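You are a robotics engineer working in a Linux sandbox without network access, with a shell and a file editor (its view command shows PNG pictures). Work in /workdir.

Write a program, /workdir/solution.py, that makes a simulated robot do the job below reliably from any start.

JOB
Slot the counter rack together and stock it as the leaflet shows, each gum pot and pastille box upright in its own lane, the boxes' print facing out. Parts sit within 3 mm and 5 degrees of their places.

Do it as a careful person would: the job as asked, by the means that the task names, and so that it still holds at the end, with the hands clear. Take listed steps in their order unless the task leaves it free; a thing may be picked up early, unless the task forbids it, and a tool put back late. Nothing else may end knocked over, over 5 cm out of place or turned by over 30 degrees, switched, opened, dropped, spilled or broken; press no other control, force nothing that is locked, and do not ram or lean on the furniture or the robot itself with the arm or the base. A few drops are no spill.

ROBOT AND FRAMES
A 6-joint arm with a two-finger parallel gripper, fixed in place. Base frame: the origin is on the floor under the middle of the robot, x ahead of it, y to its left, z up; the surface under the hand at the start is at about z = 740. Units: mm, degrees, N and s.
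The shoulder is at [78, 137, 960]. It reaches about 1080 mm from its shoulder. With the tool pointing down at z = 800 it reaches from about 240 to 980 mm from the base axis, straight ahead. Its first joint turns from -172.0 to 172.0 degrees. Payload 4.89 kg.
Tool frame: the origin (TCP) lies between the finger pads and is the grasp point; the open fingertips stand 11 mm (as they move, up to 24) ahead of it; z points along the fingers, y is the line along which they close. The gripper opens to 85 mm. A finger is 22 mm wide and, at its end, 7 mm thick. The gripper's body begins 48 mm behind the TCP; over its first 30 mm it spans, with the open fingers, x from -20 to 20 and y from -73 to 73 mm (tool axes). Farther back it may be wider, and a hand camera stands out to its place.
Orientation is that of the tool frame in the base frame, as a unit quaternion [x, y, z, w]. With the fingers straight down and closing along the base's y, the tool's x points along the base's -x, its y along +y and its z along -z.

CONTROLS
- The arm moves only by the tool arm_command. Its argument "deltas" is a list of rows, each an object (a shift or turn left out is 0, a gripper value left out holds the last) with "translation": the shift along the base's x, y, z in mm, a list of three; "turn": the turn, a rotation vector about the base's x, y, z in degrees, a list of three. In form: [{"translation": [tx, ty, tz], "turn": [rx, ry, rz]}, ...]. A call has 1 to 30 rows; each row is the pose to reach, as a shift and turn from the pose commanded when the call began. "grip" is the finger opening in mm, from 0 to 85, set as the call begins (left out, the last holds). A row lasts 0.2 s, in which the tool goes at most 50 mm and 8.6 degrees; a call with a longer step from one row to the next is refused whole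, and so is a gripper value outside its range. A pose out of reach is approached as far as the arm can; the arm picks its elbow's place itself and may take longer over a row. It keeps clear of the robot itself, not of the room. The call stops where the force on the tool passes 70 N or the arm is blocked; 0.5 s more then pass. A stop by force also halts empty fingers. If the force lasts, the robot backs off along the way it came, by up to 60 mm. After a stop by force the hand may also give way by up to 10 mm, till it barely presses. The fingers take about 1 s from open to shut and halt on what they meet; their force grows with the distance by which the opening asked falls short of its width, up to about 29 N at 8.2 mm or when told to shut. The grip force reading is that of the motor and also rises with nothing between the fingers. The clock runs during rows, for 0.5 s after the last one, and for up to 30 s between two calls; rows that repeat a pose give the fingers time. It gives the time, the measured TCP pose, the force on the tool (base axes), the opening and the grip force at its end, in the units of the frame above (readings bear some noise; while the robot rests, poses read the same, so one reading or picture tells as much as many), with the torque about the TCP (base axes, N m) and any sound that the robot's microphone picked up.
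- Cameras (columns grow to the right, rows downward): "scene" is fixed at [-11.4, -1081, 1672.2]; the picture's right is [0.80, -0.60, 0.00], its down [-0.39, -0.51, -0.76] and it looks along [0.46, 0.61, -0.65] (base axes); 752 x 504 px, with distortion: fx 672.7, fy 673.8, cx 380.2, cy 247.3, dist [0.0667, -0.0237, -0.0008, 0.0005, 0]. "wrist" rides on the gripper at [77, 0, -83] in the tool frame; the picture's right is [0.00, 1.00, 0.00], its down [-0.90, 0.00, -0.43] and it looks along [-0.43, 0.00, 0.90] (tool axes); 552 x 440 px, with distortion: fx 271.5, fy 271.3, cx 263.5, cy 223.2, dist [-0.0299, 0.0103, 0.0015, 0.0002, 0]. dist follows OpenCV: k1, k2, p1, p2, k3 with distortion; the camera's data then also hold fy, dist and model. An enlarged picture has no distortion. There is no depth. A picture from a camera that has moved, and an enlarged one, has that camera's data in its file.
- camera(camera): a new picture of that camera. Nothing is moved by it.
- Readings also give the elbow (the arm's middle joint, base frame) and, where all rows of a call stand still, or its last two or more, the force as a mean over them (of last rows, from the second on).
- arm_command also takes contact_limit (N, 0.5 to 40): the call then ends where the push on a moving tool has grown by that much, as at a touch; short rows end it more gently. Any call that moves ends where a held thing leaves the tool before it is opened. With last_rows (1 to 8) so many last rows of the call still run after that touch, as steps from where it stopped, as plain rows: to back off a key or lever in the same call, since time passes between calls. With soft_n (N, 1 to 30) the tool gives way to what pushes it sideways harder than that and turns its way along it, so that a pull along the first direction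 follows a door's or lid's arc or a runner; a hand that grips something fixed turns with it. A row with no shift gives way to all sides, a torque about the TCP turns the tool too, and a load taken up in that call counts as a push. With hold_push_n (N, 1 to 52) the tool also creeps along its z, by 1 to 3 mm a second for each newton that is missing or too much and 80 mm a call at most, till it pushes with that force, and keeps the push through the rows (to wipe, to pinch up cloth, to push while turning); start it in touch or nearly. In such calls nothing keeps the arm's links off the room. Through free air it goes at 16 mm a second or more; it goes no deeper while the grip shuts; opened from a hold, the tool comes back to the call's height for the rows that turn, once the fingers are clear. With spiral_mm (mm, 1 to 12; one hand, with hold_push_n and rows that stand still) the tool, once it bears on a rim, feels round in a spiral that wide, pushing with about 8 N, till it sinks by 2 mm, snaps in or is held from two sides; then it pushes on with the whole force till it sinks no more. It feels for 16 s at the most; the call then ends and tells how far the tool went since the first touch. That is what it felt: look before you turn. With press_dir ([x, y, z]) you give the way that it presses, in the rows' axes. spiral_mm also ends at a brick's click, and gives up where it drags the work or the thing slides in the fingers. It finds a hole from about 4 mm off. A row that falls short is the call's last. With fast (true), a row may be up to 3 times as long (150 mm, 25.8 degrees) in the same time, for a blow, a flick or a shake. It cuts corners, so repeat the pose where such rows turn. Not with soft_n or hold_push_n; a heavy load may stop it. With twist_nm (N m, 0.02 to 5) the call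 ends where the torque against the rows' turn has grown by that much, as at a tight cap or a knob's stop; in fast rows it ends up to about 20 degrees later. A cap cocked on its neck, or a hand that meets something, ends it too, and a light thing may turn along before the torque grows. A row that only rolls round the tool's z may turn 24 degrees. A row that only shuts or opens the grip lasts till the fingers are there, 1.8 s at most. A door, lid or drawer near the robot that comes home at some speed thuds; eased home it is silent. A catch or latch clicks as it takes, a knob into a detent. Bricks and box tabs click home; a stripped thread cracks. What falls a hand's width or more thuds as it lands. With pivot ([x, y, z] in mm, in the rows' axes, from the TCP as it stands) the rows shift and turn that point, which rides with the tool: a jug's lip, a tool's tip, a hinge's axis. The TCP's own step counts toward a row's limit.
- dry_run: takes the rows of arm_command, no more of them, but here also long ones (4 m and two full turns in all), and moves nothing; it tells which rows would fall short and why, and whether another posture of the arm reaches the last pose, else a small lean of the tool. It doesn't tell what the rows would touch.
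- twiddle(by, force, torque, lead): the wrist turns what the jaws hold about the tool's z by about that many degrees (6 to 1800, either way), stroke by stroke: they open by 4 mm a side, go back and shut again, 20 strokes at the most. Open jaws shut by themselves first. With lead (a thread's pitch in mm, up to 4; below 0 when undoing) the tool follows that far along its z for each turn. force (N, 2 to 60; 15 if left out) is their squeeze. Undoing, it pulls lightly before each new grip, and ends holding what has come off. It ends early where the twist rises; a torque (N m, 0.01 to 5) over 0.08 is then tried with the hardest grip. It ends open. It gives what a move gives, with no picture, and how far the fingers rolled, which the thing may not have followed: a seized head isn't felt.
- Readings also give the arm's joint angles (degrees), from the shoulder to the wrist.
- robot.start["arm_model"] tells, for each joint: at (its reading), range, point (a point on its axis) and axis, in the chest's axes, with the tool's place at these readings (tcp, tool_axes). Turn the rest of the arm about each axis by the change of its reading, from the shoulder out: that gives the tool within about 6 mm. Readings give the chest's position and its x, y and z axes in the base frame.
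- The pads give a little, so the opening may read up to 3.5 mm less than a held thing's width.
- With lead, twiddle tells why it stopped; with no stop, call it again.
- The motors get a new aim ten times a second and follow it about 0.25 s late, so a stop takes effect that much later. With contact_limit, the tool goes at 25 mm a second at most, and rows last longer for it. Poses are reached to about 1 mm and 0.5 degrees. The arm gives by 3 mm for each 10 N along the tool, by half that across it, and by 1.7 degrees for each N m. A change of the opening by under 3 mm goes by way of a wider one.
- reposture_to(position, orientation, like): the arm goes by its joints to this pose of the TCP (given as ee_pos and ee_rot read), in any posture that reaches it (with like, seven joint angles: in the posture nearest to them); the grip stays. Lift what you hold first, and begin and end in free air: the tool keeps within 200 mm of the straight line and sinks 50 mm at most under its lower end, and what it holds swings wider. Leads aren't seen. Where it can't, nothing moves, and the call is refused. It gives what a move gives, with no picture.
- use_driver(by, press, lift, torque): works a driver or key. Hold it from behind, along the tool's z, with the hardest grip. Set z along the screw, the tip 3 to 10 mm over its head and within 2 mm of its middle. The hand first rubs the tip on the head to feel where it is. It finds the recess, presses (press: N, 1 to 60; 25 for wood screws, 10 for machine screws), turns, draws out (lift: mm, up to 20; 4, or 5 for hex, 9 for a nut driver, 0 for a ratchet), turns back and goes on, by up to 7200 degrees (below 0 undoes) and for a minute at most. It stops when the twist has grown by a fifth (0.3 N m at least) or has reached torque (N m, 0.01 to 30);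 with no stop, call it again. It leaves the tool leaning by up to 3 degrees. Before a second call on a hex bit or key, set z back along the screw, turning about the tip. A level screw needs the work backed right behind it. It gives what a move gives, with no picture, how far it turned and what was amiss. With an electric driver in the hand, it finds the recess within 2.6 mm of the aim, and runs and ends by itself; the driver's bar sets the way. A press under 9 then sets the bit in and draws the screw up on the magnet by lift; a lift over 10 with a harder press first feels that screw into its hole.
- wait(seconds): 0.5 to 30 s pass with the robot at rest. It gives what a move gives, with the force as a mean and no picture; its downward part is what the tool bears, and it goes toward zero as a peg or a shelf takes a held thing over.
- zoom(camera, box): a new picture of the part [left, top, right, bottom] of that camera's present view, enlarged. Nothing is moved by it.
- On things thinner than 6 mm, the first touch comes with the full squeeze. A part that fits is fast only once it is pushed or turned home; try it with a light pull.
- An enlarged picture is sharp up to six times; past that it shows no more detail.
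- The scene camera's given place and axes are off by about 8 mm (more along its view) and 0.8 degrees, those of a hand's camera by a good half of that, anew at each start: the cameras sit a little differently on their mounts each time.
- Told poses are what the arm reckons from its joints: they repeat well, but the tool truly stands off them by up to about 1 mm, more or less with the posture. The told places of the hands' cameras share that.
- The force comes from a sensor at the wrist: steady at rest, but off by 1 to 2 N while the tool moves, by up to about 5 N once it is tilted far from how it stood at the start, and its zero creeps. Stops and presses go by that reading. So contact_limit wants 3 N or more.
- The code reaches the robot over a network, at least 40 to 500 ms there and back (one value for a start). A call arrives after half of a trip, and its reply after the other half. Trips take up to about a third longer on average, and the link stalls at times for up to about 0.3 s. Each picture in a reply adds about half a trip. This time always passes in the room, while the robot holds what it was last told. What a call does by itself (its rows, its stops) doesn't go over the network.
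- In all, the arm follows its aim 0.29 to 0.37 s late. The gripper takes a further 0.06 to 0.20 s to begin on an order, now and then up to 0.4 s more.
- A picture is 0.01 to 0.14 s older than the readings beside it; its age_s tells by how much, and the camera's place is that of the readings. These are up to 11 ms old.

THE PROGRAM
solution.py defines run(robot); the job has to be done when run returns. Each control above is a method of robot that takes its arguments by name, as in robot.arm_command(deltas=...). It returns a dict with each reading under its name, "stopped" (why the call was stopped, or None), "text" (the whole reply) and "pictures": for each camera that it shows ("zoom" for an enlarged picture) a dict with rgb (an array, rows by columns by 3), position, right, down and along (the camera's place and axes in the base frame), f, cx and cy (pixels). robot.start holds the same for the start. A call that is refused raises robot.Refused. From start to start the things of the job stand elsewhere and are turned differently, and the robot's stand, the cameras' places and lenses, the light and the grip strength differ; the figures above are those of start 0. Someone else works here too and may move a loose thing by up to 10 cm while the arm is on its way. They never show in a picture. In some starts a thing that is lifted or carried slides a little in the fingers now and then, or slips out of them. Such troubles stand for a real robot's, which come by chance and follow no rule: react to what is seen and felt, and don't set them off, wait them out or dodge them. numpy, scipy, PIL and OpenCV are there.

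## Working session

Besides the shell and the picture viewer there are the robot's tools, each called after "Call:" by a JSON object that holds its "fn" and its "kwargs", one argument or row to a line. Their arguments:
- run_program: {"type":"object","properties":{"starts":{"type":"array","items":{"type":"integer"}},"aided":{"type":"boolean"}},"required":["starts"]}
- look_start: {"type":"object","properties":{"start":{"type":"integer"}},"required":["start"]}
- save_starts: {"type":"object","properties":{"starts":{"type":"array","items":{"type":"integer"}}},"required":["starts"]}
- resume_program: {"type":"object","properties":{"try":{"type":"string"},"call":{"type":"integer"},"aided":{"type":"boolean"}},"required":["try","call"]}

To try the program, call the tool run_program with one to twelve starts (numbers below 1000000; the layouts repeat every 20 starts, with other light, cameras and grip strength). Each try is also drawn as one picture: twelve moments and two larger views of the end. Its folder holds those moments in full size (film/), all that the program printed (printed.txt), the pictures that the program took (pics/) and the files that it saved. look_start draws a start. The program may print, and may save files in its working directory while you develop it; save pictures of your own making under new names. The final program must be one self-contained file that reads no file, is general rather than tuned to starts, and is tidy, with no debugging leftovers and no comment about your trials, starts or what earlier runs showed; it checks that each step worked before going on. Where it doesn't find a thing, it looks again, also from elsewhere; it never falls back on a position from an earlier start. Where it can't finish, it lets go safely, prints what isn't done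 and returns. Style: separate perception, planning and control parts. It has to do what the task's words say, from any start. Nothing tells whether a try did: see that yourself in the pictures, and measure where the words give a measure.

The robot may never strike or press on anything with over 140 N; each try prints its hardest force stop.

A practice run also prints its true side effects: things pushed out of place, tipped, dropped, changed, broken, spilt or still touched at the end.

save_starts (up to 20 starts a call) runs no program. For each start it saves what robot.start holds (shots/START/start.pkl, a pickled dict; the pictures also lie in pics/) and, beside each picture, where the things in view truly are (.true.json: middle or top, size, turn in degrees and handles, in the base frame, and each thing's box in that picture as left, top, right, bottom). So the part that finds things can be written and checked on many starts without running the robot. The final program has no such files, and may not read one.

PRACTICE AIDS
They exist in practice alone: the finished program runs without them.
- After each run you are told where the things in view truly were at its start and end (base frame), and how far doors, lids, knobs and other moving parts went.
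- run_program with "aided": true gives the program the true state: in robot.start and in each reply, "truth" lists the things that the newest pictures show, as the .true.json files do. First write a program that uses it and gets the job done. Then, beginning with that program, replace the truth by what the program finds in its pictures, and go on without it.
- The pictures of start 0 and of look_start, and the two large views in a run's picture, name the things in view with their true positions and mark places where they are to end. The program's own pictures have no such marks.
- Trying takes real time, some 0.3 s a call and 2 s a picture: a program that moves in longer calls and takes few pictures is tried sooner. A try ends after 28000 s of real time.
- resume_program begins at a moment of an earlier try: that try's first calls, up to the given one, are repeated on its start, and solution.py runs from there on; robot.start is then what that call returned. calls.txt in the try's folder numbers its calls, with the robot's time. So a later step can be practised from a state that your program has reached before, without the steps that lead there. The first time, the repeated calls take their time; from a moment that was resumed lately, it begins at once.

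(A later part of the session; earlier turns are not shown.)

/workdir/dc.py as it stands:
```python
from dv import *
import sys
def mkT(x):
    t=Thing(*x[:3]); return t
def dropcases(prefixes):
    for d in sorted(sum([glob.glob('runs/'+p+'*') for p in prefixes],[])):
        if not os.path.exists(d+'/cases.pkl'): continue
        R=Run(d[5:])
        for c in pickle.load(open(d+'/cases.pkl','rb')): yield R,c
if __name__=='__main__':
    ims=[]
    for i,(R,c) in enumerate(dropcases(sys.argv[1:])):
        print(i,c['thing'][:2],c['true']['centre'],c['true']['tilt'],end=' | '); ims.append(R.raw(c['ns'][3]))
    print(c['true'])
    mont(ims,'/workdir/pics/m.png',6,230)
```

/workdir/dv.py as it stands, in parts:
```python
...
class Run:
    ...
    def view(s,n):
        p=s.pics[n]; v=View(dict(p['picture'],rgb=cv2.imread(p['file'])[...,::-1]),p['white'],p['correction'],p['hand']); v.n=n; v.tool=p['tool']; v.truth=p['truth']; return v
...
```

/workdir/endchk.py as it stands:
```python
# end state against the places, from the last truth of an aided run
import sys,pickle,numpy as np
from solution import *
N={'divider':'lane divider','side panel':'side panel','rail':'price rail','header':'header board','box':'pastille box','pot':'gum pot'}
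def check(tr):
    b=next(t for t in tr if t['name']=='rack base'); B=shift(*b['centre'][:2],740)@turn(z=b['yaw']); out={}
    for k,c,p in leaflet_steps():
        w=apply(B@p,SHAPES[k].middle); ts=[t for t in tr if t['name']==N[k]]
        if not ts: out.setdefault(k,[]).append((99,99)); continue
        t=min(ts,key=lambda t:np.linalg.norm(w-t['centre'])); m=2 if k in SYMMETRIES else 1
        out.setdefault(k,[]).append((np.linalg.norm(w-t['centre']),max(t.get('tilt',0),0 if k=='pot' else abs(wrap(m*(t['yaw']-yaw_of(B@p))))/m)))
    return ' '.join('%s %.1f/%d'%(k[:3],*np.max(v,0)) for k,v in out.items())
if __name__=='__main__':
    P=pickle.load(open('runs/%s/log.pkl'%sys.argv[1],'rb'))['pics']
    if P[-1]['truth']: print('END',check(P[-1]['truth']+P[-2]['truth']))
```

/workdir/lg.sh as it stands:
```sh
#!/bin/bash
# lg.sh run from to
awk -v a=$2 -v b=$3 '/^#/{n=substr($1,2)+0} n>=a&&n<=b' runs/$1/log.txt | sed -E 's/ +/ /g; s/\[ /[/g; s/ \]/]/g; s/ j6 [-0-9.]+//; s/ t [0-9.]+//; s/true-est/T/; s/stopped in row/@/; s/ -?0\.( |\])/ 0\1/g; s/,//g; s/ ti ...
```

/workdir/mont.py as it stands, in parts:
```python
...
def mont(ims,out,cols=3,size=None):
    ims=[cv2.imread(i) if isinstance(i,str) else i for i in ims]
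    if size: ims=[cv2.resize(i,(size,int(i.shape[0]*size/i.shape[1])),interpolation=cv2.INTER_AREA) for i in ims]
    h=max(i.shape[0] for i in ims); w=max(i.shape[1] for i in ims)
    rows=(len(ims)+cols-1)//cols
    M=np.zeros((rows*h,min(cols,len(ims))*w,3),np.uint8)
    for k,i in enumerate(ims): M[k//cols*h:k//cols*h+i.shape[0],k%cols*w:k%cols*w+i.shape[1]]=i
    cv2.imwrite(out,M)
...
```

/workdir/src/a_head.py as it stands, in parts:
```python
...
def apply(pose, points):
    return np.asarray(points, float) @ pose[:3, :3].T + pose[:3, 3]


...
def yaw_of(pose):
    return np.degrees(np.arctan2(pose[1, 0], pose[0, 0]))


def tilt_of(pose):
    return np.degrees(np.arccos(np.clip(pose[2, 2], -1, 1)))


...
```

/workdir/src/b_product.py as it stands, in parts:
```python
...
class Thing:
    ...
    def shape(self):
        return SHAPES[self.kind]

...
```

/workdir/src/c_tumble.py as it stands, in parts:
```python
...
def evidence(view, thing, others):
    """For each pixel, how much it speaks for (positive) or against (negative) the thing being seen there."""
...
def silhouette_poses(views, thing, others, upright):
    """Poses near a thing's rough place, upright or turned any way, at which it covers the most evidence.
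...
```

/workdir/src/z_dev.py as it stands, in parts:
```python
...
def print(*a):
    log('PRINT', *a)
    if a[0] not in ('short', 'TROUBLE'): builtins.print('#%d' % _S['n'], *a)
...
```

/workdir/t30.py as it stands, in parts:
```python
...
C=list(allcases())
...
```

```bash
cd /workdir && cat src/f_bench.py src/c_tumble.py
```

```text
class Bench:
    """Keeps track of where everything is, and goes to look."""

    def __init__(self, arm, eyes):
        self.arm, self.eyes, self.kinematics = arm, eyes, arm.kinematics
        self.base = Thing("base", "brown")
        self.stands = [Thing("panel stand", "wood"), Thing("rail stand", "wood")]
        grooves = ([("divider", "white", -0.5), ("divider", "white", 0.5),
                    ("side panel", "teal", -1.5), ("side panel", "teal", 1.5)],
                   [("rail", "yellow", 1), ("rail", "yellow", 0), ("header", "teal", -1)])
        for stand, plates in zip(self.stands, grooves):
            for kind, colour, groove in plates:
                Thing(kind, colour).hand_to(stand, shift(0, groove * GROOVE_PITCH, GROOVE_FLOOR))
        self.stock = [Thing(kind, colour) for kind, colour, _ in leaflet_steps() if kind in STOCK]
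        self.parts = [plate for stand in self.stands for plate in stand.load] + self.stock
        self.unseen = [self.base, *self.stands, *self.stock]
        self.zone, self.misses, self.lost, self.confirmed = None, [], [], []

    def things(self, without=None):
        """All that has been seen, but for one thing and its load."""
        return [t for t in [self.base, *self.stands, *self.parts]
                if not {t, t.holder or t} & {without, *self.unseen}]

    def planner(self, part):
        return Planner(part, self.things(part), self.kinematics, self.zone, self.misses)

    def lose(self, thing):
        thing.hand_to(None)
        if thing not in self.unseen:
            self.unseen.append(thing)
            self.lost.append(thing)

    def find_lost(self):
        """Looks once for each thing that has been lost since the last time."""
        for thing in [t for t in self.lost if t in self.unseen]:
            self.find(thing)
        self.lost = []

    def safe_height(self, *goals):
        """The height of the TCP at which the hand and its load pass over everything, turned as now or as in a goal."""
        tops = [t.corners[:, 2].max() for t in self.things() if t not in self.arm.load]
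        hanging = [tool[2, 3] - apply(tool @ t.local, t.shape.vertices)[:, 2].min()
                   for t in self.arm.load for tool in (self.arm.pose, *goals)]
        return max(tops + [TABLE_Z + (180 if self.unseen else 100)]) + max(hanging + [30]) + 25

    def travel(self, goal, **options):
        """Up, across and down to a pose in free air."""
        height = self.safe_height(goal)
        if np.hypot(*(goal - self.arm.aim)[:2, 3]) < 15 and gap_between(goal, self.arm.aim)[1] < 10:
            height = 0
        vias = [self.kinematics.leaned(raised(pose, height - pose[2, 3]))
                for pose in (self.arm.aim, goal) if pose[2, 3] < height - 3]
        self.arm.move(*vias, goal, **options)

    def hover(self, pose, **options):
        """Goes to the safe height above a pose."""
        self.travel(self.kinematics.leaned(raised(pose, max(self.safe_height(pose) - pose[2, 3], 100))), **options)

    def go_look(self, *where):
        """Goes to a viewpoint, with empty fingers opened out of the camera's way."""
        self.travel(self.viewpoint(*where), **{} if self.arm.load else {"grip": 85.0})

    def viewpoint(self, point, height=1030.0, yaw=0.0, aside=-20.0):
        """A pose from which the hand camera looks down on a point, with the hand that far to the camera's side."""
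        ahead = shift(*point[:2], max(height, self.safe_height())) @ turn(z=self.kinematics.bearing(point) - 12)
        for back in sorted(range(-200, 500, 20), key=abs):
            pose = ahead @ shift(-back) @ turn(y=-back / 10) @ turn(z=yaw) @ shift(-aside) @ DOWN
            if self.zone:
                pose = self.zone.confined(pose, 30)
            if self.kinematics.solve(pose)[2] > 25:
                break
        return pose

    def note(self, view, things, doubt=1.0):
        """Searches a view for things standing on the table; gives those that it shows."""
        shown = []
        for thing in things:
            found = search(view, thing, standing_poses(thing.kind), self.things(thing) if doubt == 1 else (), doubt)
            if found.good and view.shows(apply(found.pose, thing.shape.vertices)).mean() > 0.7:
                middle = thing.shape.middle
                centre = view.on_level(view.project(apply(found.pose, middle)), TABLE_Z + middle[2])
                thing.pose = shift(*centre) @ turn(z=yaw_of(found.pose)) @ shift(*-middle)
                shown.append(thing)
        self.unseen = [t for t in self.unseen if t not in shown]
        return shown

    def find(self, thing):
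        """Looks where a thing was, through the scene camera, and all round; tells whether it was found."""
        def from_above(yaw):
            self.go_look(thing.centre, 1030, yaw, 70 if yaw and thing.kind in STOCK else -20)
            return self.note(self.eyes.look(), [thing])

        self.lose(thing)
        if self.zone and thing in self.parts:
            return self.trace(thing)
        if thing.pose[2, 3] and from_above(0):
            return True
        middle = self.arm.pose[:3, 3] if self.base in self.unseen else self.base.centre
        for yaw in (0, -70, 70, -140, 140):
            if self.note(self.eyes.look("scene"), [thing], doubt=8) and from_above(yaw):
                return True
            self.travel(self.kinematics.leaned(self.viewpoint(middle, 1120, yaw) @ turn(y=-15)))
            if self.note(self.eyes.look(), [thing]) and from_above(yaw):
                return True
        self.lose(thing)
        return False

    def calibrate(self):
        """Finds how the hand camera sits on its mount, by seeing the base from four sides."""
        base, sightings = self.base, []
        above = shift(*base.centre[:2], 1000) @ turn(z=self.kinematics.bearing(base.centre) - 14)
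        for side in (shift(-170, 0, -20) @ turn(y=-20), turn(z=120), turn(), turn(z=-120)):
            self.travel(self.kinematics.leaned(above @ side @ DOWN))
            view = self.eyes.look(points=apply(base.pose, base.shape.vertices), margin=20)
            rough = search(view, base, standing_poses("base"), self.things(base), doubt=8).pose
            sight = unit(rough[:3, 3] - view.eye)
            found = max((fit([view], base, shift(*sight * far) @ rough, (1.5, 1.5, 2, 0.5, 0.5, 1), self.things(base))
                         for far in (-12, -8, -4, 0, 4, 8, 12)), key=lambda f: f.edges)
            found = fit([view], base, found.pose, (1, 1, 2, 0.5, 0.5, 0.5), self.things(base))
            if found.edges < 0.6:
                return False
            sightings.append((view, found.pose))
        correction, pose, disagreement = mount_correction(sightings)
        if disagreement > 3.5:
            return False
        self.eyes.correction["wrist"], base.pose = correction, pose
        self.eyes.average_mount()
        return True

    def survey(self):
        """Finds everything, first roughly through the scene camera and then with the calibrated hand camera."""
        scene = View(self.eyes.first["scene"], self.eyes.white["scene"], np.eye(4))
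        rough = {thing: thing.centre for thing in self.note(scene, self.unseen, doubt=8)}
        if not any(self.find(self.base) and self.calibrate() for _ in range(4)):
            raise Trouble("the rack's base was not found")
        waiting = [*self.stands, *self.stock]
        while waiting:
            thing = min(waiting, key=lambda t: (t in self.unseen, np.linalg.norm(t.centre - self.arm.pose[:3, 3])))
            shown = []
            if thing not in self.unseen:
                self.go_look(thing.centre, 1080)
                shown = self.note(self.eyes.look(), waiting)
            if thing not in shown:
                self.find(thing)
            waiting = [t for t in waiting if t is not thing and t not in shown]
        self.zone = Zone(np.concatenate([t.corners for t in self.things()]), self.kinematics.shoulder)
        if rough:
            self.eyes.correction["scene"] = scene_correction(scene, [(seen, t.centre) for t, seen in rough.items()])

    def trace(self, part):
        """Finds a part that was moved or has fallen, however it lies; tells whether it was found."""
        was, tried = part.pose, []
        origin = part.centre
        for point, yaw in ((origin, 0), (self.base.centre, 120), (self.stands[0].centre, -60), (self.stands[1].centre, 60)):
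            self.go_look(point, 1080, yaw)
            clues = [(0.15, apply(pose, part.shape.middle)) for pose in part.likely]
            clues += [clue for camera in ("wrist", "scene") for clue in glimpses(self.eyes.look(camera), part, self.things())
                      if self.zone.excess(clue[1], self.zone.table) < 300]
            for _, place in sorted(clues, key=lambda clue: np.hypot(*(clue[1] - origin)[:2]) - 300 * clue[0])[:3 + len(tried) // 2]:
                if all(np.hypot(*(place - other)[:2]) > 30 for other in tried):
                    tried.append(place)
                    if self.study(part, place):
                        return True
        part.pose = was
        return False

    def study(self, part, place):
        """Looks at a place from three sides; tells whether the part lies there."""
        radius = np.linalg.norm(part.shape.high - part.shape.middle)
        around = place + (radius + 20) * np.r_[np.eye(3), -np.eye(3)[:2]]
        part.pose, views = shift(*(place - part.shape.middle)), []
        for yaw in (-80, 0, 80):
            self.go_look(place, 900 + radius, yaw, 45)
            views.append(self.eyes.look(points=around))
        found = tumbled_fit(views, self.eyes.look("scene", around), part, self.things())
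        if not plausible(found, part, self.things()):
            return False
        part.pose = settled(part.shape, found.pose)
        self.unseen.remove(part)
        return True

    def follow(self, view, thing):
        """The best fit of a thing near where it was."""
        others, frame = self.things(thing), shift(*thing.centre)
        if thing.holder and thing.kind not in STOCK:
            foot = shift(*thing.centre[:2], thing.corners[:, 2].min()) @ turn(z=yaw_of(thing.pose @ turn(z=90)) + 90)
            found = refit([view], thing, (1.5, 0.3, 0.1, 0.7, 0.05, 0.15), (10, 0.3, 0.1, 3.5, 0.05, 0.15), others, foot, 0.04)
            slide = as_six(inverse(foot) @ found.pose @ inverse(thing.pose) @ foot)
            slide *= 1, 1, 0, abs(slide[3]) > 2.5, 0, 1
            return Fit(foot @ nudge(slide) @ inverse(foot) @ thing.pose, found.edges, max(found.cover, 0.5))
        if thing in self.parts:
            on_table = tilt_of(thing.pose) < 1 and thing.pose[2, 3] < TABLE_Z + 3
            pose = at_level(thing.pose, self.base.pose[2, 3]) if on_table else thing.pose
            return fit([view], thing, pose, (2.5, 2.5, 0.01, 0.01, 0.01, 4), others, frame)
        thing.pose = levelled(thing.pose)
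        return refit([view], thing, (0.6, 0.6, 0.1, 0.05, 0.05, 0.2), (2.5, 2.5, 0.1, 0.05, 0.05, 1), others, frame)

    def refine(self, view, thing):
        found = self.follow(view, thing)
        if not found.good:
            self.lose(thing)
            raise Trouble(f"the {thing.name} is not where it was")
        thing.pose = found.pose if thing in self.parts else levelled(found.pose)

    def refresh(self):
        """Checks the things below the hand, and finds those that were moved; tells whether there were any."""
        view, moved = self.eyes.look(), {}
        for thing in [t for t in self.things() if not t.holder and t not in self.confirmed]:
            shown = view.shows(apply(thing.pose, thing.shape.points[::5]), triangles_of(self.things(thing)))
            if shown.mean() < 0.7 or np.linalg.norm(thing.centre - view.eye) > 550:
                continue
            here = self.follow(view, thing)
            gone = (here.cover < (0.1 if thing.kind == "header" else 0.3) or here.edges < 0.2
                    or gap_between(here.pose, thing.pose)[0] > 5)
            if not gone and here.edges < (0.6 if thing in self.parts else 0.7) and tilt_of(thing.pose) < 1:
                there = search(view, thing, standing_poses(thing.kind), self.things(thing))
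                gone = there.good and there.score > here.score and gap_between(there.pose, here.pose)[0] > 4
            if gone:
                moved[thing] = thing.centre
        for thing in moved:
            self.lose(thing)
        self.find_lost()
        self.confirmed = [thing for thing, was in moved.items() if np.linalg.norm(thing.centre - was) < 3]
        return bool(moved)

    def holder_view(self, holder, points):
        """A hand camera view of some points, which updates the pose of the holder that it shows."""
        view = self.eyes.look(points=points)
        found = self.follow(view, holder)
        if found.good:
            holder.pose = levelled(found.pose)
        return view

    def both_views(self, holder, points):
        """Views of some points by the hand camera, and by the scene camera lined up on the holder that both show."""
        wrist, scene = self.holder_view(holder, points), self.eyes.look("scene", points, 5)
        found = fit([scene], holder, holder.pose, (1.2, 1.2, 0.05, 0.02, 0.02, 0.02), self.things(holder))
        scene.pose = holder.pose @ inverse(found.pose) @ scene.pose
        return [wrist, scene] if found.good else [wrist]

    def inspect(self, parts):
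        """Sees how parts sit in the rack, from a second side where one seems out of place."""
        for x in (-60, 60):
            if parts:
                self.go_look(apply(self.base.pose, (x, -70, 0)), 1010)
                views = self.both_views(self.base, self.base.corners)
                poses = {part: seat_of(views, part, self.things(part)) for part in parts}
                parts = [part for part in parts if poses[part] is None or not part.matches(poses[part])]
        for part in parts:
            if poses[part] is None:
                self.lose(part)
            else:
                part.pose = poses[part]

    def seated(self, part, place):
        return part not in self.unseen and part.matches(self.base.pose @ place)




def whiteness(view, scale, backed):
    """How well pixels match white plastic: pale, and brighter or warmer than the table, or before a coloured thing."""
    def above_table(image, margin):
        return np.maximum(image - np.median(np.r_[image[pale > 0.5], 0]) - margin, 0)

    pale = np.clip(view.mask("white") * 4, 0, 1)
    level = np.log(cv2.GaussianBlur(view.rgb.mean(2), (0, 0), 0.8) + 0.05)
    warmth = np.log(cv2.GaussianBlur(view.rgb, (0, 0), 1.5) + 0.02) @ (0.5, 0.5, -1)
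    around = cv2.GaussianBlur(level * pale, (0, 0), 10 * scale) / (cv2.GaussianBlur(pale, (0, 0), 10 * scale) + 1e-3)
    standout = (level - around) / 0.15 + above_table(level, 0.12) / 0.3 + np.minimum(above_table(warmth, 0.03) / 0.05, 0.8)
    return pale * np.clip(0.15 + standout + backed, 0, 1)


def evidence(view, thing, others):
    """For each pixel, how much it speaks for (positive) or against (negative) the thing being seen there."""
    def square(mm):
        return np.ones((2 * int(mm * scale) + 3,) * 2)

    scale = view.scale(view.on_level(view.size / 2, TABLE_Z + 20))
    twins = view.paint(view.blank(), np.r_[view.hand, triangles_of(t for t in others if t.colour == thing.colour)], 1)
    if thing.colour == "white":
        alike = whiteness(view, scale, cv2.erode(view.paint(view.blank(), triangles_of(others), 1), square(1.5)))
    else:
        colour, print_size = ("glossy teal", 16) if thing.kind == "header" else (DISTINCT.get(thing.colour, thing.colour), 4)
        alike = cv2.morphologyEx(np.minimum(2 * view.mask(colour), 1), cv2.MORPH_CLOSE, square(print_size))
    return np.float32((1.8 * alike - 0.8) * (1 - cv2.dilate(twins, square(1))))


def glimpses(view, thing, others):
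    """Places of the patches that might be a part lying any way, each with its share of the part's size."""
    sides = np.sort(thing.shape.high - thing.shape.low)
    patches = cv2.medianBlur(np.uint8(evidence(view, thing, others) > 0.7), 3)
    count, labels, boxes, middles = cv2.connectedComponentsWithStats(cv2.dilate(patches, np.ones((5, 5))))
    areas, found = np.bincount(labels.ravel(), patches.ravel(), count), []
    for area, box, middle in zip(areas[1:], boxes[1:], middles[1:]):
        place = view.on_level(middle, TABLE_Z + 25)
        scale = view.scale(place)
        share = area / scale ** 2 / (sides[1] * sides[2])
        if 0.06 < share < 3 and 0.25 < (box[2:4].max() - 4) / scale / sides[2] < 1.7:
            found.append((min(share, 0.5), place))
    return found


def looseness(shape):
    """The shifts and turns along a shape's axes that move its far corners by a millimetre."""
    return np.r_[1, 1, 1, np.degrees(1 / np.linalg.norm((shape.high - shape.middle) * (1 - np.eye(3)), axis=1))]


def silhouette_poses(views, thing, others, upright):
    """Poses near a thing's rough place, upright or turned any way, at which it covers the most evidence.

    Many guesses climb on ever sharper pictures, and the worst of them are dropped after each round.
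    """
    shape, random, count = thing.shape, np.random.default_rng(0), 400 if upright else 1300
    hull = ConvexHull(shape.vertices - shape.middle)
    corners = hull.points[hull.vertices]
    images = [evidence(view, thing, others) for view in views]
    depths = [view.depths(triangles_of(others)) for view in views]

    def judged(turns, centres):
        lowest = (turns[:, 2] @ corners.T).min(1)
        centres = np.c_[np.clip(centres, thing.centre - 70, thing.centre + 70)[:, :2],
                        np.clip(centres[:, 2] + lowest, TABLE_Z, TABLE_Z + 110) - lowest]
        placed, merits = points @ turns.transpose(0, 2, 1) + centres[:, None], 0.0
        for view, image, depth in zip(views, blurred, depths):
            columns, rows = np.int32(np.clip(view.project(placed) + 0.5, 0, view.size - 1)).transpose(2, 0, 1)
            facing = np.abs((unit(view.eye - centres)[:, None] @ turns)[:, 0] @ normals.T)
            in_front = (placed - view.eye) @ view.pose[:3, 2] < depth[rows, columns] + 4
            merits = merits + (np.where(in_front, image[rows, columns], -0.1) * facing).sum(1)
        return turns, centres, merits

    free = np.array([not upright, not upright, True])
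    turns = Rotation.from_quat(random.normal(size=(count, 4)) * np.r_[free, 1]).as_matrix()
    centres = thing.centre + random.normal(0, 18, (count, 3))
    for blur in (9.0, 5.0, 3.0, 1.5):
        points, normals = scatter(hull.points[hull.simplices], 60 * count // len(turns))
        sizes = [0.5 * blur * view.scale(thing.centre) for view in views]
        blurred = [cv2.GaussianBlur(cv2.dilate(image, np.ones((2 * int(size / 2) + 1,) * 2)), (0, 0), size)
                   for image, size in zip(images, sizes)]
        turns, centres, merits = judged(turns, centres)
        for _ in range(25):
            steps = random.normal(0, blur, (len(turns), 6)) * random.uniform(0.1, 1, (len(turns), 1)) * looseness(shape)
            tried = judged(turns @ Rotation.from_rotvec(2 * steps[:, 3:] * free, degrees=True).as_matrix(), centres + steps[:, :3])
            better = tried[2] > merits
            turns[better], centres[better], merits[better] = (values[better] for values in tried)
        best = np.argsort(-merits)[:len(turns) // 3]
        turns, centres = turns[best], centres[best]
    poses = []
    for rotation, centre in zip(turns, centres):
        pose = shift(*centre)
        pose[:3, :3] = rotation
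        if all(cKDTree(apply(other, corners)).query(apply(pose, corners))[0].max() > 6 for other in poses):
            poses.append(pose)
    return [pose @ shift(*-shape.middle) for pose in poses]


def print_agreement(views, thing, pose, others):
    """Positive where the print on a box or pot shows that a pose has it the right way up, else negative."""
    shape, agreement = thing.shape, 0.0
    heights = np.linspace(8, 2 * shape.middle[2] - 8, 60)
    printed = sum((low < heights) & (heights < high) for low, high in PRINT_BANDS[thing.kind])
    foot = shape.points[:, 2] == shape.low[2]
    for view in views:
        facing = (shape.first * unit(apply(inverse(pose), view.eye) - shape.points)).sum(1) > 0.15
        for point in shape.points[foot & facing]:
            line = apply(pose, point * (1, 1, 0) + heights[:, None] * (0, 0, 1))
            shown = view.shows(line, triangles_of(others))
            if shown.mean() > 0.6:
                ink = view.colours(line[shown]).min(1)
                ink = np.maximum(ink - np.median(ink), 0)
                agreement += (ink - ink.mean()) @ (printed - printed[::-1])[shown]
    return agreement


def notch_agreement(views, thing, pose, others):
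    """Positive where the notches of a rail or header board show that a pose has it the right way up, else negative."""
    agreement = 0.0
    for view, x, (sign, z) in product(views, SLOT_XS, ((1, 4), (-1, thing.shape.high[2] - 4))):
        face = 2.5 * np.sign(apply(inverse(pose), view.eye)[1])
        points = apply(pose, [(x + step, face, z) for step in (-9, 0, 9)])
        if view.shows(points, triangles_of(others)).all():
            left, middle, right = np.log(view.colours(points) + 0.1)
            contrast = min(np.linalg.norm(middle - left), np.linalg.norm(middle - right))
            agreement += sign * (min(contrast, 0.4) - 0.15)
    return agreement


def tumbled_fit(views, scene, thing, others):
    """Fits a part that may lie any way near its rough place, from hand camera views and a scene view."""
    middle = shift(*thing.shape.middle)

    def fitted(pose, doubt):
        found = fit(views, thing, pose, doubt * looseness(thing.shape), others, pose @ middle)
        twin = any(np.linalg.norm((found.pose @ middle)[:3, 3] - t.centre) < 10 for t in others if t.kind == thing.kind)
        return Fit(pose) if twin else found

    def likeliest(candidates):
        return max(candidates, key=lambda f: f.edges + f.cover / 3)

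    flips = [middle @ turn(*axis) @ inverse(middle) for axis in np.r_[[(0, 0, 0)], 180 * np.eye(3)]]
    standing, *_ = silhouette_poses(views + [scene], thing, others, upright=True)
    fits = [fitted(shift(z=TABLE_Z + level - standing[2, 3]) @ standing, 2) for level in (0, SLOT_FLOOR, LOW_TIER, HIGH_TIER)]
    fits += [fitted(pose @ flip, 2) for pose in silhouette_poses(views + [scene], thing, others, upright=False)[:3]
             for flip in flips[:4 if thing.kind in UPRIGHTS else 2 if thing.kind in CROSSPIECES else 1]]
    fits += [fitted(pose, np.array([8, 1, 0.5, 1, 0.5, 1])) for pose in thing.likely
             if np.linalg.norm((pose @ middle)[:3, 3] - thing.centre) < 80]
    best = likeliest([fitted(f.pose, 1.5) for f in sorted(fits, key=lambda f: -f.edges)[:3]])
    for lean in (15, -15, 30, -30, 10, -10):
        if best.edges < 0.8 and thing.kind != "pot":
            best = likeliest([best, fitted(fitted(best.pose @ middle @ turn(x=lean) @ inverse(middle), 2).pose, 1.5)])
    if thing.kind == "box":
        poses = [levelled(best.pose @ middle @ turn(z=roll)) @ inverse(middle) for roll in (0, 90)]
        best = likeliest([best] + [fitted(fitted(shift(z=-height_of(thing.shape, p)) @ p, 3).pose, 1.5) for p in poses])
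    for pose in (bedded(thing.shape, best.pose, t) for t in others if t.kind.endswith("stand")):
        # A groove hides the end of a plate, and its mouth looks like that end.
        if pose is not None and thing.kind not in STOCK and fitted(pose, 0.8).edges > best.edges - 0.12:
            best = fitted(pose, 0.8)
    agreement = print_agreement if thing.kind in STOCK else notch_agreement
    upside_down = thing.kind not in UPRIGHTS and agreement(views + [scene], thing, best.pose, others) < 0
    best = fitted(best.pose @ flips[1] if upside_down else best.pose, 0.8)
    if thing.kind == "pot":
        best.pose = best.pose @ turn(z=np.degrees(np.arctan2(best.pose[2, 1], best.pose[2, 0])))
    return best


def plausible(found, thing, others):
    """Whether a fit of a fallen part shows enough of it, and has it resting on something."""
    least = {"box": (0.62, 0.6), "pot": (0.36, 0.65), "header": (0.42, 0.12), "divider": (0.65, 0.25)}
    edges, cover = least.get(thing.kind, (0.5, 0.45))
    outside = apply(found.pose, np.r_[thing.shape.points, thing.shape.skin])
    gap = cKDTree(np.concatenate([t.surface for t in others])).query(outside)[0].min()
    height = height_of(thing.shape, found.pose)
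    teetering = gap > 6 and gap_between(found.pose, levelled(found.pose))[1] > 8
    return found.edges > edges + 0.17 * teetering and found.cover > cover and height > -4 and min(gap, height) < 4
```

```bash
cd /workdir && ./lg.sh 039_start114 20 55 170; cat t30.py; cat show.py
```

```text
#20 arm 4 [452.3 -61.8 848.9] F [0.2 -1.0 -0.1] w 8.3 0.1 
#21 arm 10 {'cont': 5} [452.5 -61.9 813.6] F [0.0 -0.6 -0.2] w 8.3 0.0 
#22 arm 5 [452.4 -61.9 813.6] F [-0.1 -0.1 0.5] w 8.3 0.1 mean force: [-0.06 -0.31 0.27]
#23 arm 1 {'grip': 0.0} [452.4 -61.9 813.6] F [0.3 -0.4 0.4] w 4.7 32.0 mean force: [0.04 -0.42 0.59]
#24 arm 5 {'cont': 12} [451.8 -61.6 827.3] F [-0.3 -1.0 -0.7] w 4.7 31.8 
#25 arm 5 [451.8 -61.6 827.2] F [-0.1 -1.1 -0.6] w 4.7 31.9 mean force: [-0.13 -0.99 -0.69]
#26 arm 10 [484.9 -120.5 969.2] F [-0.3 -0.5 -0.3] w 4.7 31.6 
NOTE test drop
#27 arm 1 {'grip': 24.7} [484.8 -120.4 969.1] F [-0.5 -0.9 0.5] w 24.7 0.1 mean force: [-0.3 -0.63 0.27]; heard: thud
>> find white divider
#28 arm 10 {'grip': 85.0} [495.1 -134.6 1080.1] F [0.0 -0.1 -0.2] w 84.8 0.1 
#29 zoom wrist [0 0 552 440]
#30 zoom scene [0 0 752 504]
#31 arm 12 {'grip': 85.0} [497.4 -71.3 974.7] F [-0.2 -1.0 0.4] w 84.8 0.1 
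#32 zoom wrist [176 117 357 288]
#33 arm 13 {'grip': 85.0} [443.5 -94.3 974.9] F [0.3 -0.6 0.3] w 84.8 0.1 
#34 zoom wrist [182 123 353 284]
#35 arm 13 {'grip': 85.0} [456.7 -150.9 974.8] F [-0.3 0.0 0.5] w 84.8 0.1 
#36 zoom wrist [190 132 347 279]
#37 zoom scene [292 184 422 314]
 = tumbled_fit (array([521.03 -63.71 821.79]) 97 'e0.23 c0.71')
 TUMBLE T [43.8 67.7 36.4] yaw -43.9 tilt 0/97.0
#38 arm 22 {'grip': 85.0} [454.7 -20.1 974.9] F [0.3 -0.7 0.1] w 84.8 0.1 
#39 zoom wrist [169 117 361 297]
#40 arm 13 {'grip': 85.0} [403.7 -48.1 974.7] F [0.2 -0.8 -0.3] w 84.8 0.0 
#41 zoom wrist [176 121 359 293]
#42 arm 13 {'grip': 85.0} [421.3 -103.1 975.6] F [0.0 -0.9 -0.2] w 84.8 0.1 
#43 zoom wrist [183 129 354 288]
#44 zoom scene [270 169 400 299]
 = tumbled_fit (array([386.72 -112.15 763.99]) 39 'e0.19 c1.00')
 TUMBLE T [37.1 -72.5 -79.1] yaw -16.4 tilt 0/39.4
#45 arm 7 {'grip': 85.0} [557.6 -239.9 1079.8] F [-0.5 -0.5 -0.1] w 84.8 0.0 
#46 zoom wrist [0 0 552 440]
#47 zoom scene [0 0 752 504]
#48 arm 28 {'grip': 85.0} [546.5 -213.7 975.4] F [-0.3 -1.0 -0.1] w 84.8 0.1 
#49 zoom wrist [183 128 355 288]
#50 arm 13 {'grip': 85.0} [489.1 -223.3 975.0] F [0.3 -0.6 0.0] w 84.8 0.0 
#51 zoom wrist [188 136 346 281]
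#52 arm 13 {'grip': 85.0} [488.4 -281.0 975.0] F [-0.1 -0.6 0.0] w 84.8 0.0 
#53 zoom wrist [179 135 338 283]
#54 zoom scene [330 220 460 350]
 = tumbled_fit (array([482.99 -337.35 823.23]) 108 'e0.23 c0.80')
 TUMBLE T [-4.8 95.8 165.3] yaw -25.4 tilt 0/108.3
#55 arm 17 {'grip': 85.0} [442.1 -66.5 1080.1] F [0.0 -0.7 -0.2] w 84.8 0.1 
# all logged studies again: t30.py pos|neg [kind] [indices]
from dc import *
from endchk import N
from multiprocessing import Pool
def allcases():
    for i,(R,c) in enumerate(dropcases(['020','021'])):
        if i==3: continue
        t=mkT(c['thing']); t.pose=shift(*(np.r_[c['true']['centre'][:2],760]+(8,-8,0)-t.shape.middle))
        yield 'd%d'%i,R,c['ns'][2:],t,[mkT(x) for x in c['others']],c['true']
    for name in sorted(os.listdir('runs')):
        if name<'037' or not os.path.exists('runs/%s/log.pkl'%name): continue
        R=Run(name)
        for c in pickle.load(open(R.dir+'/log.pkl','rb'))['tumbles']:
            t=mkT(c['thing']); t.likely=c['likely']; o=[mkT(x) for x in c['others']]
            trs=[x for n in c['ns'] for x in R.pics[n]['truth'] or () if x['name']==N[t.kind] and np.linalg.norm((t.centre-x['centre'])[:2])<60
                 and all(np.linalg.norm(y.centre-x['centre'])>8 for y in o if y.kind==t.kind)]
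            yield '%s#%d'%(name.replace('_start','/'),c['ns'][-1]),R,c['ns'],t,o,trs[0] if trs else None
C=list(allcases())
def one(i):
    name,R,ns,t,o,tr=C[i]; vs=[R.view(n) for n in ns]; t0=time.process_time()
    f=tumbled_fit(vs[:3],vs[3],t,o); ok=plausible(f,t,o)
    err=np.linalg.norm(apply(f.pose,t.shape.middle)-tr['centre']) if tr else -1
    bad=(not ok or err>3 or abs(tr['tilt']-tilt_of(f.pose))>4) if tr else ok
    return f.pose,'%d %s %s %.0fs e%.2f c%.2f'%(i,name,t.kind[:3],time.process_time()-t0,f.edges,f.cover)+(' BAD ok=%d err%.1f %s/%d'%(ok,err,tr and tr['tilt'],tilt_of(f.pose)) if bad else '')
if __name__=='__main__':
    I=[int(a) for a in sys.argv[1:] if a.isdigit()] or [i for i,c in enumerate(C) if (c[5] is None)==(sys.argv[1]=='neg') and c[3].kind.startswith((sys.argv[2:]+[''])[0])]
    with Pool(2) as p: out=p.map(one,I,1)
    print(' | '.join(o[1] for o in out))
    P=pickle.load(open('t30.pkl','rb')) if os.path.exists('t30.pkl') else {}
    P.update({C[i][0]:o[0] for i,o in zip(I,out) if 'BAD' not in o[1] and C[i][5]}); pickle.dump(P,open('t30.pkl','wb'))
# show.py cols size run:pN run:fK ...
from dv import *
import sys
ims=[];R={}
for a in sys.argv[3:]:
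    if ':' in a: name,a=a.split(':')
    r=R.setdefault(name,Run(name)); ims.append(r.raw(int(a[1:])) if a[0]=='p' else r.show(int(a[1:])))
mont(ims,'/workdir/pics/m.png',int(sys.argv[1]),int(sys.argv[2]))
```

```bash
cd /workdir && python3 show.py 2 560 039_start114:p32 p34 p36 p37
```

```text
(no output)
```

View /workdir/pics/m.png

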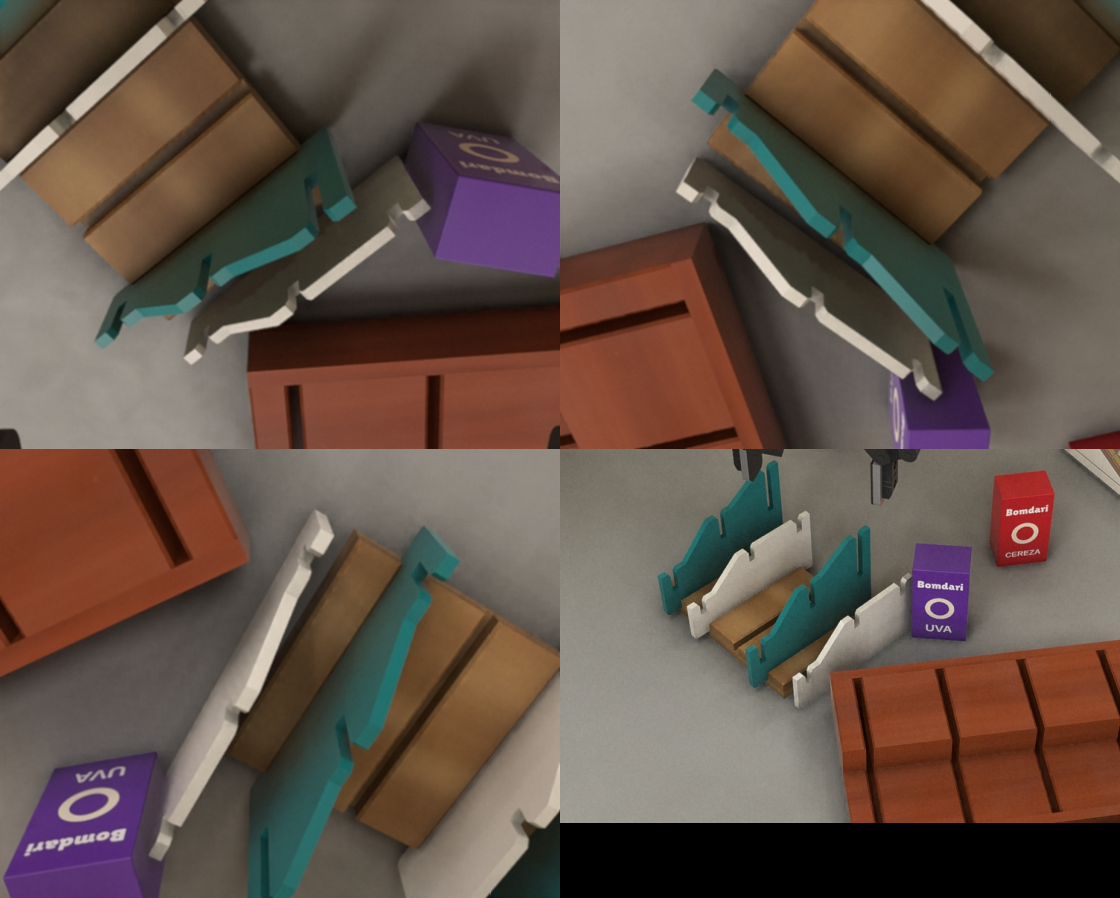

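```bash
cd /workdir && cat > t37.py <<'E'
from t30 import *
import cv2
I=[i for i,c in enumerate(C) if c[0] in sys.argv[1:]]
ims=[]
for i in I:
    name,R,ns,t,o,tr=C[i]; vs=[R.view(n) for n in ns]
    print(i,name,tr and {k:tr[k] for k in ('centre','tilt','turn') if k in tr})
    for v in vs:
        e=evidence(v,t,o); im=np.uint8(np.clip(np.dstack([e,e*0,-e]),0,1)*255); ims.append(im)
    for up in (True,False):
        for p in silhouette_poses(vs,t,o,up)[:3]: print(up,np.round(apply(p,t.shape.middle)),round(tilt_of(p)),round(yaw_of(p)))
mont(ims,'/workdir/pics/m.png',4,300)
E
export OMP_NUM_THREADS=1 OPENBLAS_NUM_THREADS=1; python3 t37.py '039/114#37'; sed -n 1,140p src/c_see.py
```

```text
303 039/114#37 {'centre': [489.0, -126.0, 770.0], 'tilt': 0}
True [554. -45. 770.] 0 95
True [552. -45. 781.] 0 111
True [531. -46. 801.] 0 91
False [526. -47. 809.] 127 -18
False [511. -45. 819.] 80 80
False [509. -45. 816.] 115 35
# ================================================================ perception

HUES = {"red": (0, 10), "brown": (13.5, 7.5), "orange": (21, 8), "pure orange": (22.6, 5.4), "wood": (31, 6.5),
        "yellow": (44, 9.7), "green": (116, 25), "teal": (178, 26), "glossy teal": (135, 62), "blue": (222, 15),
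        "purple": (268, 22), "pink": (335, 15)}
# The narrower colours by which things are told from their neighbours in a search.
DISTINCT = {"orange": "pure orange"}


def likeness(rgb, colour, ceiling):
    """How well white-balanced pixels (the table is 1, 1, 1) match a colour, from 0 to 1.

    A channel at the sensor's ceiling may truly be brighter, so such a pixel stands for a range of hues.
    """
    hue, saturation, value = cv2.split(cv2.cvtColor(np.float32(rgb), cv2.COLOR_RGB2HSV))
    if colour == "white":
        return np.clip((0.32 - saturation) / 0.12, 0, 1) * np.clip((value - 0.6) / 0.5, 0, 1)
    middle, width = HUES[colour]
    burnt = np.clip((rgb / ceiling - 0.94) / 0.04, 0, 1)
    swing = wrap(cv2.cvtColor(np.float32(rgb * (1 + burnt / 2)), cv2.COLOR_RGB2HSV)[..., 0] - hue)
    miss = wrap(middle - hue)
    miss -= np.clip(miss, np.minimum(swing, 0), np.maximum(swing, 0))
    palest = 0.15 if colour == "wood" else 0.25 - 0.08 * burnt.max(-1)
    return (np.exp(-np.square(np.square(miss / width))) * np.clip((saturation - palest) / 0.15, 0, 1)
            * np.clip((value - 0.12) / 0.1, 0, 1))


def camera_pose(picture):
    pose = shift(*picture["position"])
    pose[:3, :3] = Rotation.from_matrix(np.c_[picture["right"], picture["down"], picture["along"]]).as_matrix()
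    return pose


def table_colour(picture):
    pixels = picture["rgb"].reshape(-1, 3).astype(np.float32)
    pixels = pixels[(pixels.max(1) > 70) & (pixels.max(1) < 250)]
    saturation = 1 - pixels.min(1) / pixels.max(1)
    return np.median(pixels[saturation < max(0.25, np.percentile(saturation, 40))], axis=0)


class View:
    """A white-balanced picture without distortion, and the camera that took it."""

    def __init__(self, picture, white, correction, hand=()):
        self.f, self.middle = picture["f"], np.array([picture["cx"], picture["cy"]])
        rgb = np.ascontiguousarray(picture["rgb"])
        if "dist" in picture:
            lens = np.array([[self.f, 0, picture["cx"]], [0, self.f, picture["cy"]], [0, 0, 1]])
            rgb = cv2.undistort(rgb, lens, np.array(picture["dist"], float))
        self.rgb, self.ceiling = np.float32(rgb / white), np.float32(255 / white)
        self.size = np.array(rgb.shape[1::-1])
        self.told = camera_pose(picture)
        self.pose = self.told @ correction
        self.hand = np.reshape(hand, (-1, 3, 3))
        self.masks = {}

    @property
    def eye(self):
        return self.pose[:3, 3]

    def mask(self, colour):
        if colour not in self.masks:
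            self.masks[colour] = likeness(cv2.GaussianBlur(self.rgb, (0, 0), 0.8), colour, self.ceiling)
        return self.masks[colour]

    def project(self, points):
        local = apply(inverse(self.pose), points)
        return local[..., :2] / np.maximum(local[..., 2:], 1.0) * self.f + self.middle

    def colours(self, points):
        columns, rows = np.int32(self.project(points) + 0.5).T
        return self.rgb[rows, columns]

    def on_level(self, pixel, z):
        ray = self.pose[:3, :3] @ np.r_[(pixel - self.middle) / self.f, 1]
        return self.eye + ray * (z - self.eye[2]) / min(ray[2], -1e-3)

    def scale(self, point):
        """Pixels per mm at a point."""
        return self.f / max(apply(inverse(self.pose), point)[2], 30.0)

    def frames(self, points):
        """Which points lie in the picture."""
        pixels = self.project(points)
        return np.all((pixels > 4) & (pixels < self.size - 5), axis=1)

    def shows(self, points, triangles=()):
        """Which points lie in the picture and are hidden neither by the triangles nor by the hand."""
        shown = self.frames(points)
        corners = np.concatenate([np.reshape(triangles, (-1, 3, 3)), self.hand]) - self.eye
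        corners = corners[np.abs(np.linalg.det(corners)) > 1.0]
        if len(corners) and shown.any():
            weights = np.linalg.inv(corners.transpose(0, 2, 1)) @ (points[shown] - self.eye).T
            shown[shown] = ~((weights.min(1) >= 0) & (weights.sum(1) > 1.006)).any(0)
        return shown

    def paint(self, canvas, triangles, value, corner=(0, 0)):
        for triangle in np.int32(np.clip(self.project(triangles) - corner, -4000, 4000) * 8):
            cv2.fillConvexPoly(canvas, triangle, value, shift=3)
        return canvas

    def depths(self, triangles):
        """For each pixel, roughly how far ahead the nearest of the triangles lies."""
        points = scatter(triangles, 200000)[0]
        points = points[self.frames(points)]
        depths = np.full(self.size[::-1], 1e4, np.float32)
        np.minimum.at(depths, tuple(np.int32(self.project(points) + 0.5).T[::-1]), (points - self.eye) @ self.pose[:3, 2])
        return np.where(self.paint(self.blank(), triangles, 1), cv2.morphologyEx(depths, cv2.MORPH_OPEN, np.ones((11, 11))), 1e4)

    def blank(self):
        return np.zeros(self.size[::-1], np.uint8)


def triangles_of(things):
    return np.concatenate([np.empty((0, 3, 3))] + [apply(t.pose, t.shape.triangles) for t in things])


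class Edges:
    """The edges of a thing that a view should show, and the search for them across their direction."""

    STEP = 0.5

    def __init__(self, view, members, pose, others):
        self.view = view
        hiding = np.concatenate([triangles_of(others)] + [apply(pose @ at, t.shape.triangles) for t, at in members])
        eye, up = apply(inverse(pose), view.eye), pose[2, :3]
        rows, colours, expected = [], [], []
        for thing, at in members:
            shape = thing.shape
            points = apply(at, shape.points)
            tangents, first, second = (v @ at[:3, :3].T for v in (shape.tangents, shape.first, shape.second))
            sight = unit(eye - points)
            facing = np.array([(first * sight).sum(1), (second * sight).sum(1)])
            crease = facing.min(0) > 0
            swap = np.where(crease, second @ up > first @ up, facing[1] > facing[0])[:, None]
            face, beyond = np.where(swap, second, first), np.where(swap, first, second)
            usable = ((face * sight).sum(1) > 0.1) & (~crease | ((face - beyond) @ up > 0.4))
            expected += list(np.where((thing.colour == "white") & (face @ up < 0.5), 0.2, 1.0)[usable])
            outward = beyond - (face * beyond).sum(1, keepdims=True) * face
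            rows.append(np.stack([points, tangents, unit(outward)], 1)[usable])
```

View /workdir/pics/m.png

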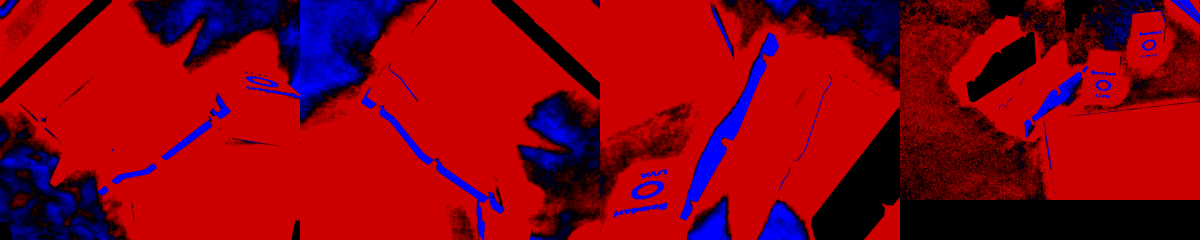

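```bash
cd /workdir && export OMP_NUM_THREADS=1 OPENBLAS_NUM_THREADS=1; cat > t38.py <<'E'
from t30 import *
import cv2
i=[i for i,c in enumerate(C) if c[0]==sys.argv[1]][0]
name,R,ns,t,o,tr=C[i]; vs=[R.view(n) for n in ns]
for v,px in ((vs[0],[(330,240),(260,290),(380,290),(420,60),(100,380)]),(vs[1],[(250,260),(330,350),(190,300),(480,250),(60,60)])):
    for x,y in px:
        c=v.rgb[y-2:y+3,x-2:x+3].mean((0,1)); print(np.round(c,2),round(1-c.min()/c.max(),2))
print(sum(c[5] is not None and c[3].kind=='divider' for c in C), sum(c[5] is None and c[3].kind=='divider' for c in C))
E
python3 t38.py '039/114#37'; sed -n 140,260p src/c_see.py
```

```text
[0.47 0.45 0.38] 0.19
[0.46 0.46 0.39] 0.14
[0.46 0.44 0.45] 0.05
[0.8  0.79 0.8 ] 0.01
[1.31 1.33 1.4 ] 0.06
[0.42 0.41 0.35] 0.16
[0.6  0.6  0.55] 0.09
[0.4  0.37 0.36] 0.1
[0.84 0.82 0.81] 0.05
[1.27 1.3  1.35] 0.06
111 100
            rows.append(np.stack([points, tangents, unit(outward)], 1)[usable])
            colours += [thing.colour] * usable.sum()
        rows = np.concatenate(rows)
        shown = view.shows(apply(pose, rows[:, 0]), hiding)
        self.points, self.tangents, self.outward = rows[shown].transpose(1, 0, 2)
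        self.colours, self.expected = np.array(colours)[shown], np.array(expected)[shown]
        rounding = 0.6 if members[0][0].kind in ("box", "pot") else 0.35
        self.grain = max(1.0, rounding * view.scale(apply(pose, members[0][0].shape.middle)))

    def scan(self, pose, frame, reach):
        """Edge strength by offset in pixels, and how each offset changes as the thing moves in a frame."""
        view, points = self.view, apply(pose, self.points)
        pixels = view.project(points)
        along = unit(view.project(apply(pose, self.points + 0.1 * self.tangents)) - pixels)
        across = along[:, ::-1] * [1, -1]
        across *= np.sign(((view.project(apply(pose, self.points + 0.1 * self.outward)) - pixels) * across)
                          .sum(1, keepdims=True))
        offsets = np.arange(-int(reach) - 4, int(reach) + 4.1, self.STEP)
        spots = np.float32(pixels[:, None] + offsets[:, None] * across[:, None])
        lines = np.mean([cv2.remap(view.rgb, spots + np.float32(k * along[:, None]), None, cv2.INTER_LINEAR,
                                   borderMode=cv2.BORDER_REPLICATE) for k in (-1.5, -0.5, 0.5, 1.5)], axis=0)
        smooth = gaussian_filter1d(lines, 1.6, axis=1)
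        change = gaussian_filter1d(lines, 1.6, axis=1, order=1) / self.STEP
        alike = np.zeros(lines.shape[:2])
        for colour in set(self.colours):
            alike[self.colours == colour] = likeness(smooth[self.colours == colour], colour, view.ceiling)
        darker = change.sum(2) < 0
        gate = np.minimum(2 * np.roll(alike, 4, 1), 1) * np.where(darker, 1, np.clip(2 - 2.5 * np.roll(alike, -4, 1), 0, 1))
        gate[:, :4] = gate[:, -4:] = 0

        local = apply(inverse(view.pose), points)
        pull = np.c_[across, -(across * local[:, :2]).sum(1) / local[:, 2]] * (view.f / local[:, 2:])
        pull = pull @ view.pose[:3, :3].T @ frame[:3, :3]
        slopes = np.c_[pull, np.radians(np.cross(apply(inverse(frame), points), pull))]
        return offsets, np.linalg.norm(change, axis=2), gate, slopes

    def support(self, pose, frame, moves, cell):
        """How much edge each of many small moves would lay the points on; the moves lie a cell apart."""
        slopes = self.scan(pose, frame, 1)[3]
        wanted = np.float32(moves) @ np.float32(slopes.T)
        offsets, contrast, gate, _ = self.scan(pose, frame, min(np.abs(wanted).max() + 2, 80))
        blur = max((np.abs(slopes) * cell).max() * 0.6, 0.3) / self.STEP
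        strength = gaussian_filter1d(np.tanh(contrast / 0.08) * gate, blur, axis=1)
        strength[:, [0, -1]] = 0
        index = np.clip(wanted / self.STEP + len(offsets) / 2, 0, len(offsets) - 1).astype(np.int16)
        return strength[np.arange(len(slopes)), index].sum(1)

    def nearest(self, pose, frame, reach):
        """For each edge point the offset of the likeliest edge, whether there is one, and the slopes."""
        offsets, contrast, gate, slopes = self.scan(pose, frame, reach)
        before, after = np.roll(contrast, 1, 1), np.roll(contrast, -1, 1)
        merit = ((contrast >= before) & (contrast > after) & (contrast * gate > 0.012) & (np.abs(offsets) <= reach)) \
            * np.sqrt(contrast) * gate * np.exp(-np.square(offsets / reach))
        at = np.arange(len(merit)), merit.argmax(1)
        bend = np.minimum(before[at] - 2 * contrast[at] + after[at], -1e-6)
        exact = offsets[at[1]] + self.STEP * np.clip((before[at] - after[at]) / bend / 2, -1, 1)
        return exact, (merit[at] > 0) * np.tanh(contrast[at] / 0.04), slopes


@dataclass
class Fit:
    pose: np.ndarray
    edges: float = 0.0
    cover: float = 0.0

    @property
    def score(self):
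        return self.edges * self.cover

    @property
    def good(self):
        return self.edges > 0.45 and self.cover > 0.35


def fit(views, thing, pose, spread, others=(), frame=None):
    """Fits a thing's edges to some views. The spread is the doubt in shift and turn, in the frame's axes."""
    members, spread = thing.members(), np.array(spread, float)
    frame = pose if frame is None else frame

    def moved(six):
        return frame @ nudge(six) @ inverse(frame) @ pose, frame @ shift(*six[:3])

    move = np.zeros(6)
    for share in (2.0, 0.6):
        outlines = [e for e in (Edges(view, members, moved(move)[0], others) for view in views) if len(e.points) >= 12]
        if not outlines:
            return Fit(pose)
        leverage = np.abs(np.concatenate([e.scan(*moved(move), 1)[3] for e in outlines])).max(0) * spread * share
        counts = np.clip(np.ceil(leverage / 1.2), 1, 10) * (np.argsort(np.argsort(-leverage)) < 3)
        cell = spread * share / np.maximum(counts, 1) * (counts > 0)
        moves = np.stack(np.meshgrid(*[np.arange(-n, n + 1) for n in counts]), -1).reshape(-1, 6) * cell
        support = sum(e.support(*moved(move), moves, cell) for e in outlines)
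        move += moves[np.argmax(support * (1 - 0.004 * np.square(moves / spread / share).sum(1)))]
    for reach in (4, 3, 2.5, 2, 2, 2):
        stiffness, pull, matched = np.diag(spread ** -2), -move / spread ** 2, []
        for edges in outlines:
            offsets, found, slopes = edges.nearest(*moved(move), reach * edges.grain)
            weights = found / (1 + np.square(3 * offsets / reach / edges.grain)) / (0.7 * edges.grain) ** 2
            stiffness += slopes.T * weights @ slopes
            pull += slopes.T @ (weights * offsets)
            matched.append((found > 0) & (np.abs(offsets) < 1.3 * edges.grain))
        move += np.linalg.solve(stiffness, pull)
    matched, expected = np.concatenate(matched), np.concatenate([e.expected for e in outlines])
    pose = moved(move)[0]
    right, shown = np.sum([colour_cover(view, members, pose, others) for view in views], axis=0)
    return Fit(pose, matched.sum() / np.maximum(matched, expected).sum(), right / shown)


def refit(views, thing, narrow, wide, others, frame=None, margin=0.08):
    """Fits a thing close to where it was, unless a wider search explains the views clearly better."""
    close = fit(views, thing, thing.pose, narrow, others, frame)
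    if close.edges > 1 - 2 * margin:
        return close
    far = fit(views, thing, thing.pose, wide, others, frame)
    return far if far.edges > close.edges + margin else close


def seat_of(views, part, others):
    """The pose of a part that was put in the rack, or None where it is not there. A plate can only stand too high."""
    if part.kind in STOCK:
        found = fit(views, part, part.pose, (2.5, 2.5, 0.05, 0.05, 0.05, 3), others)
```

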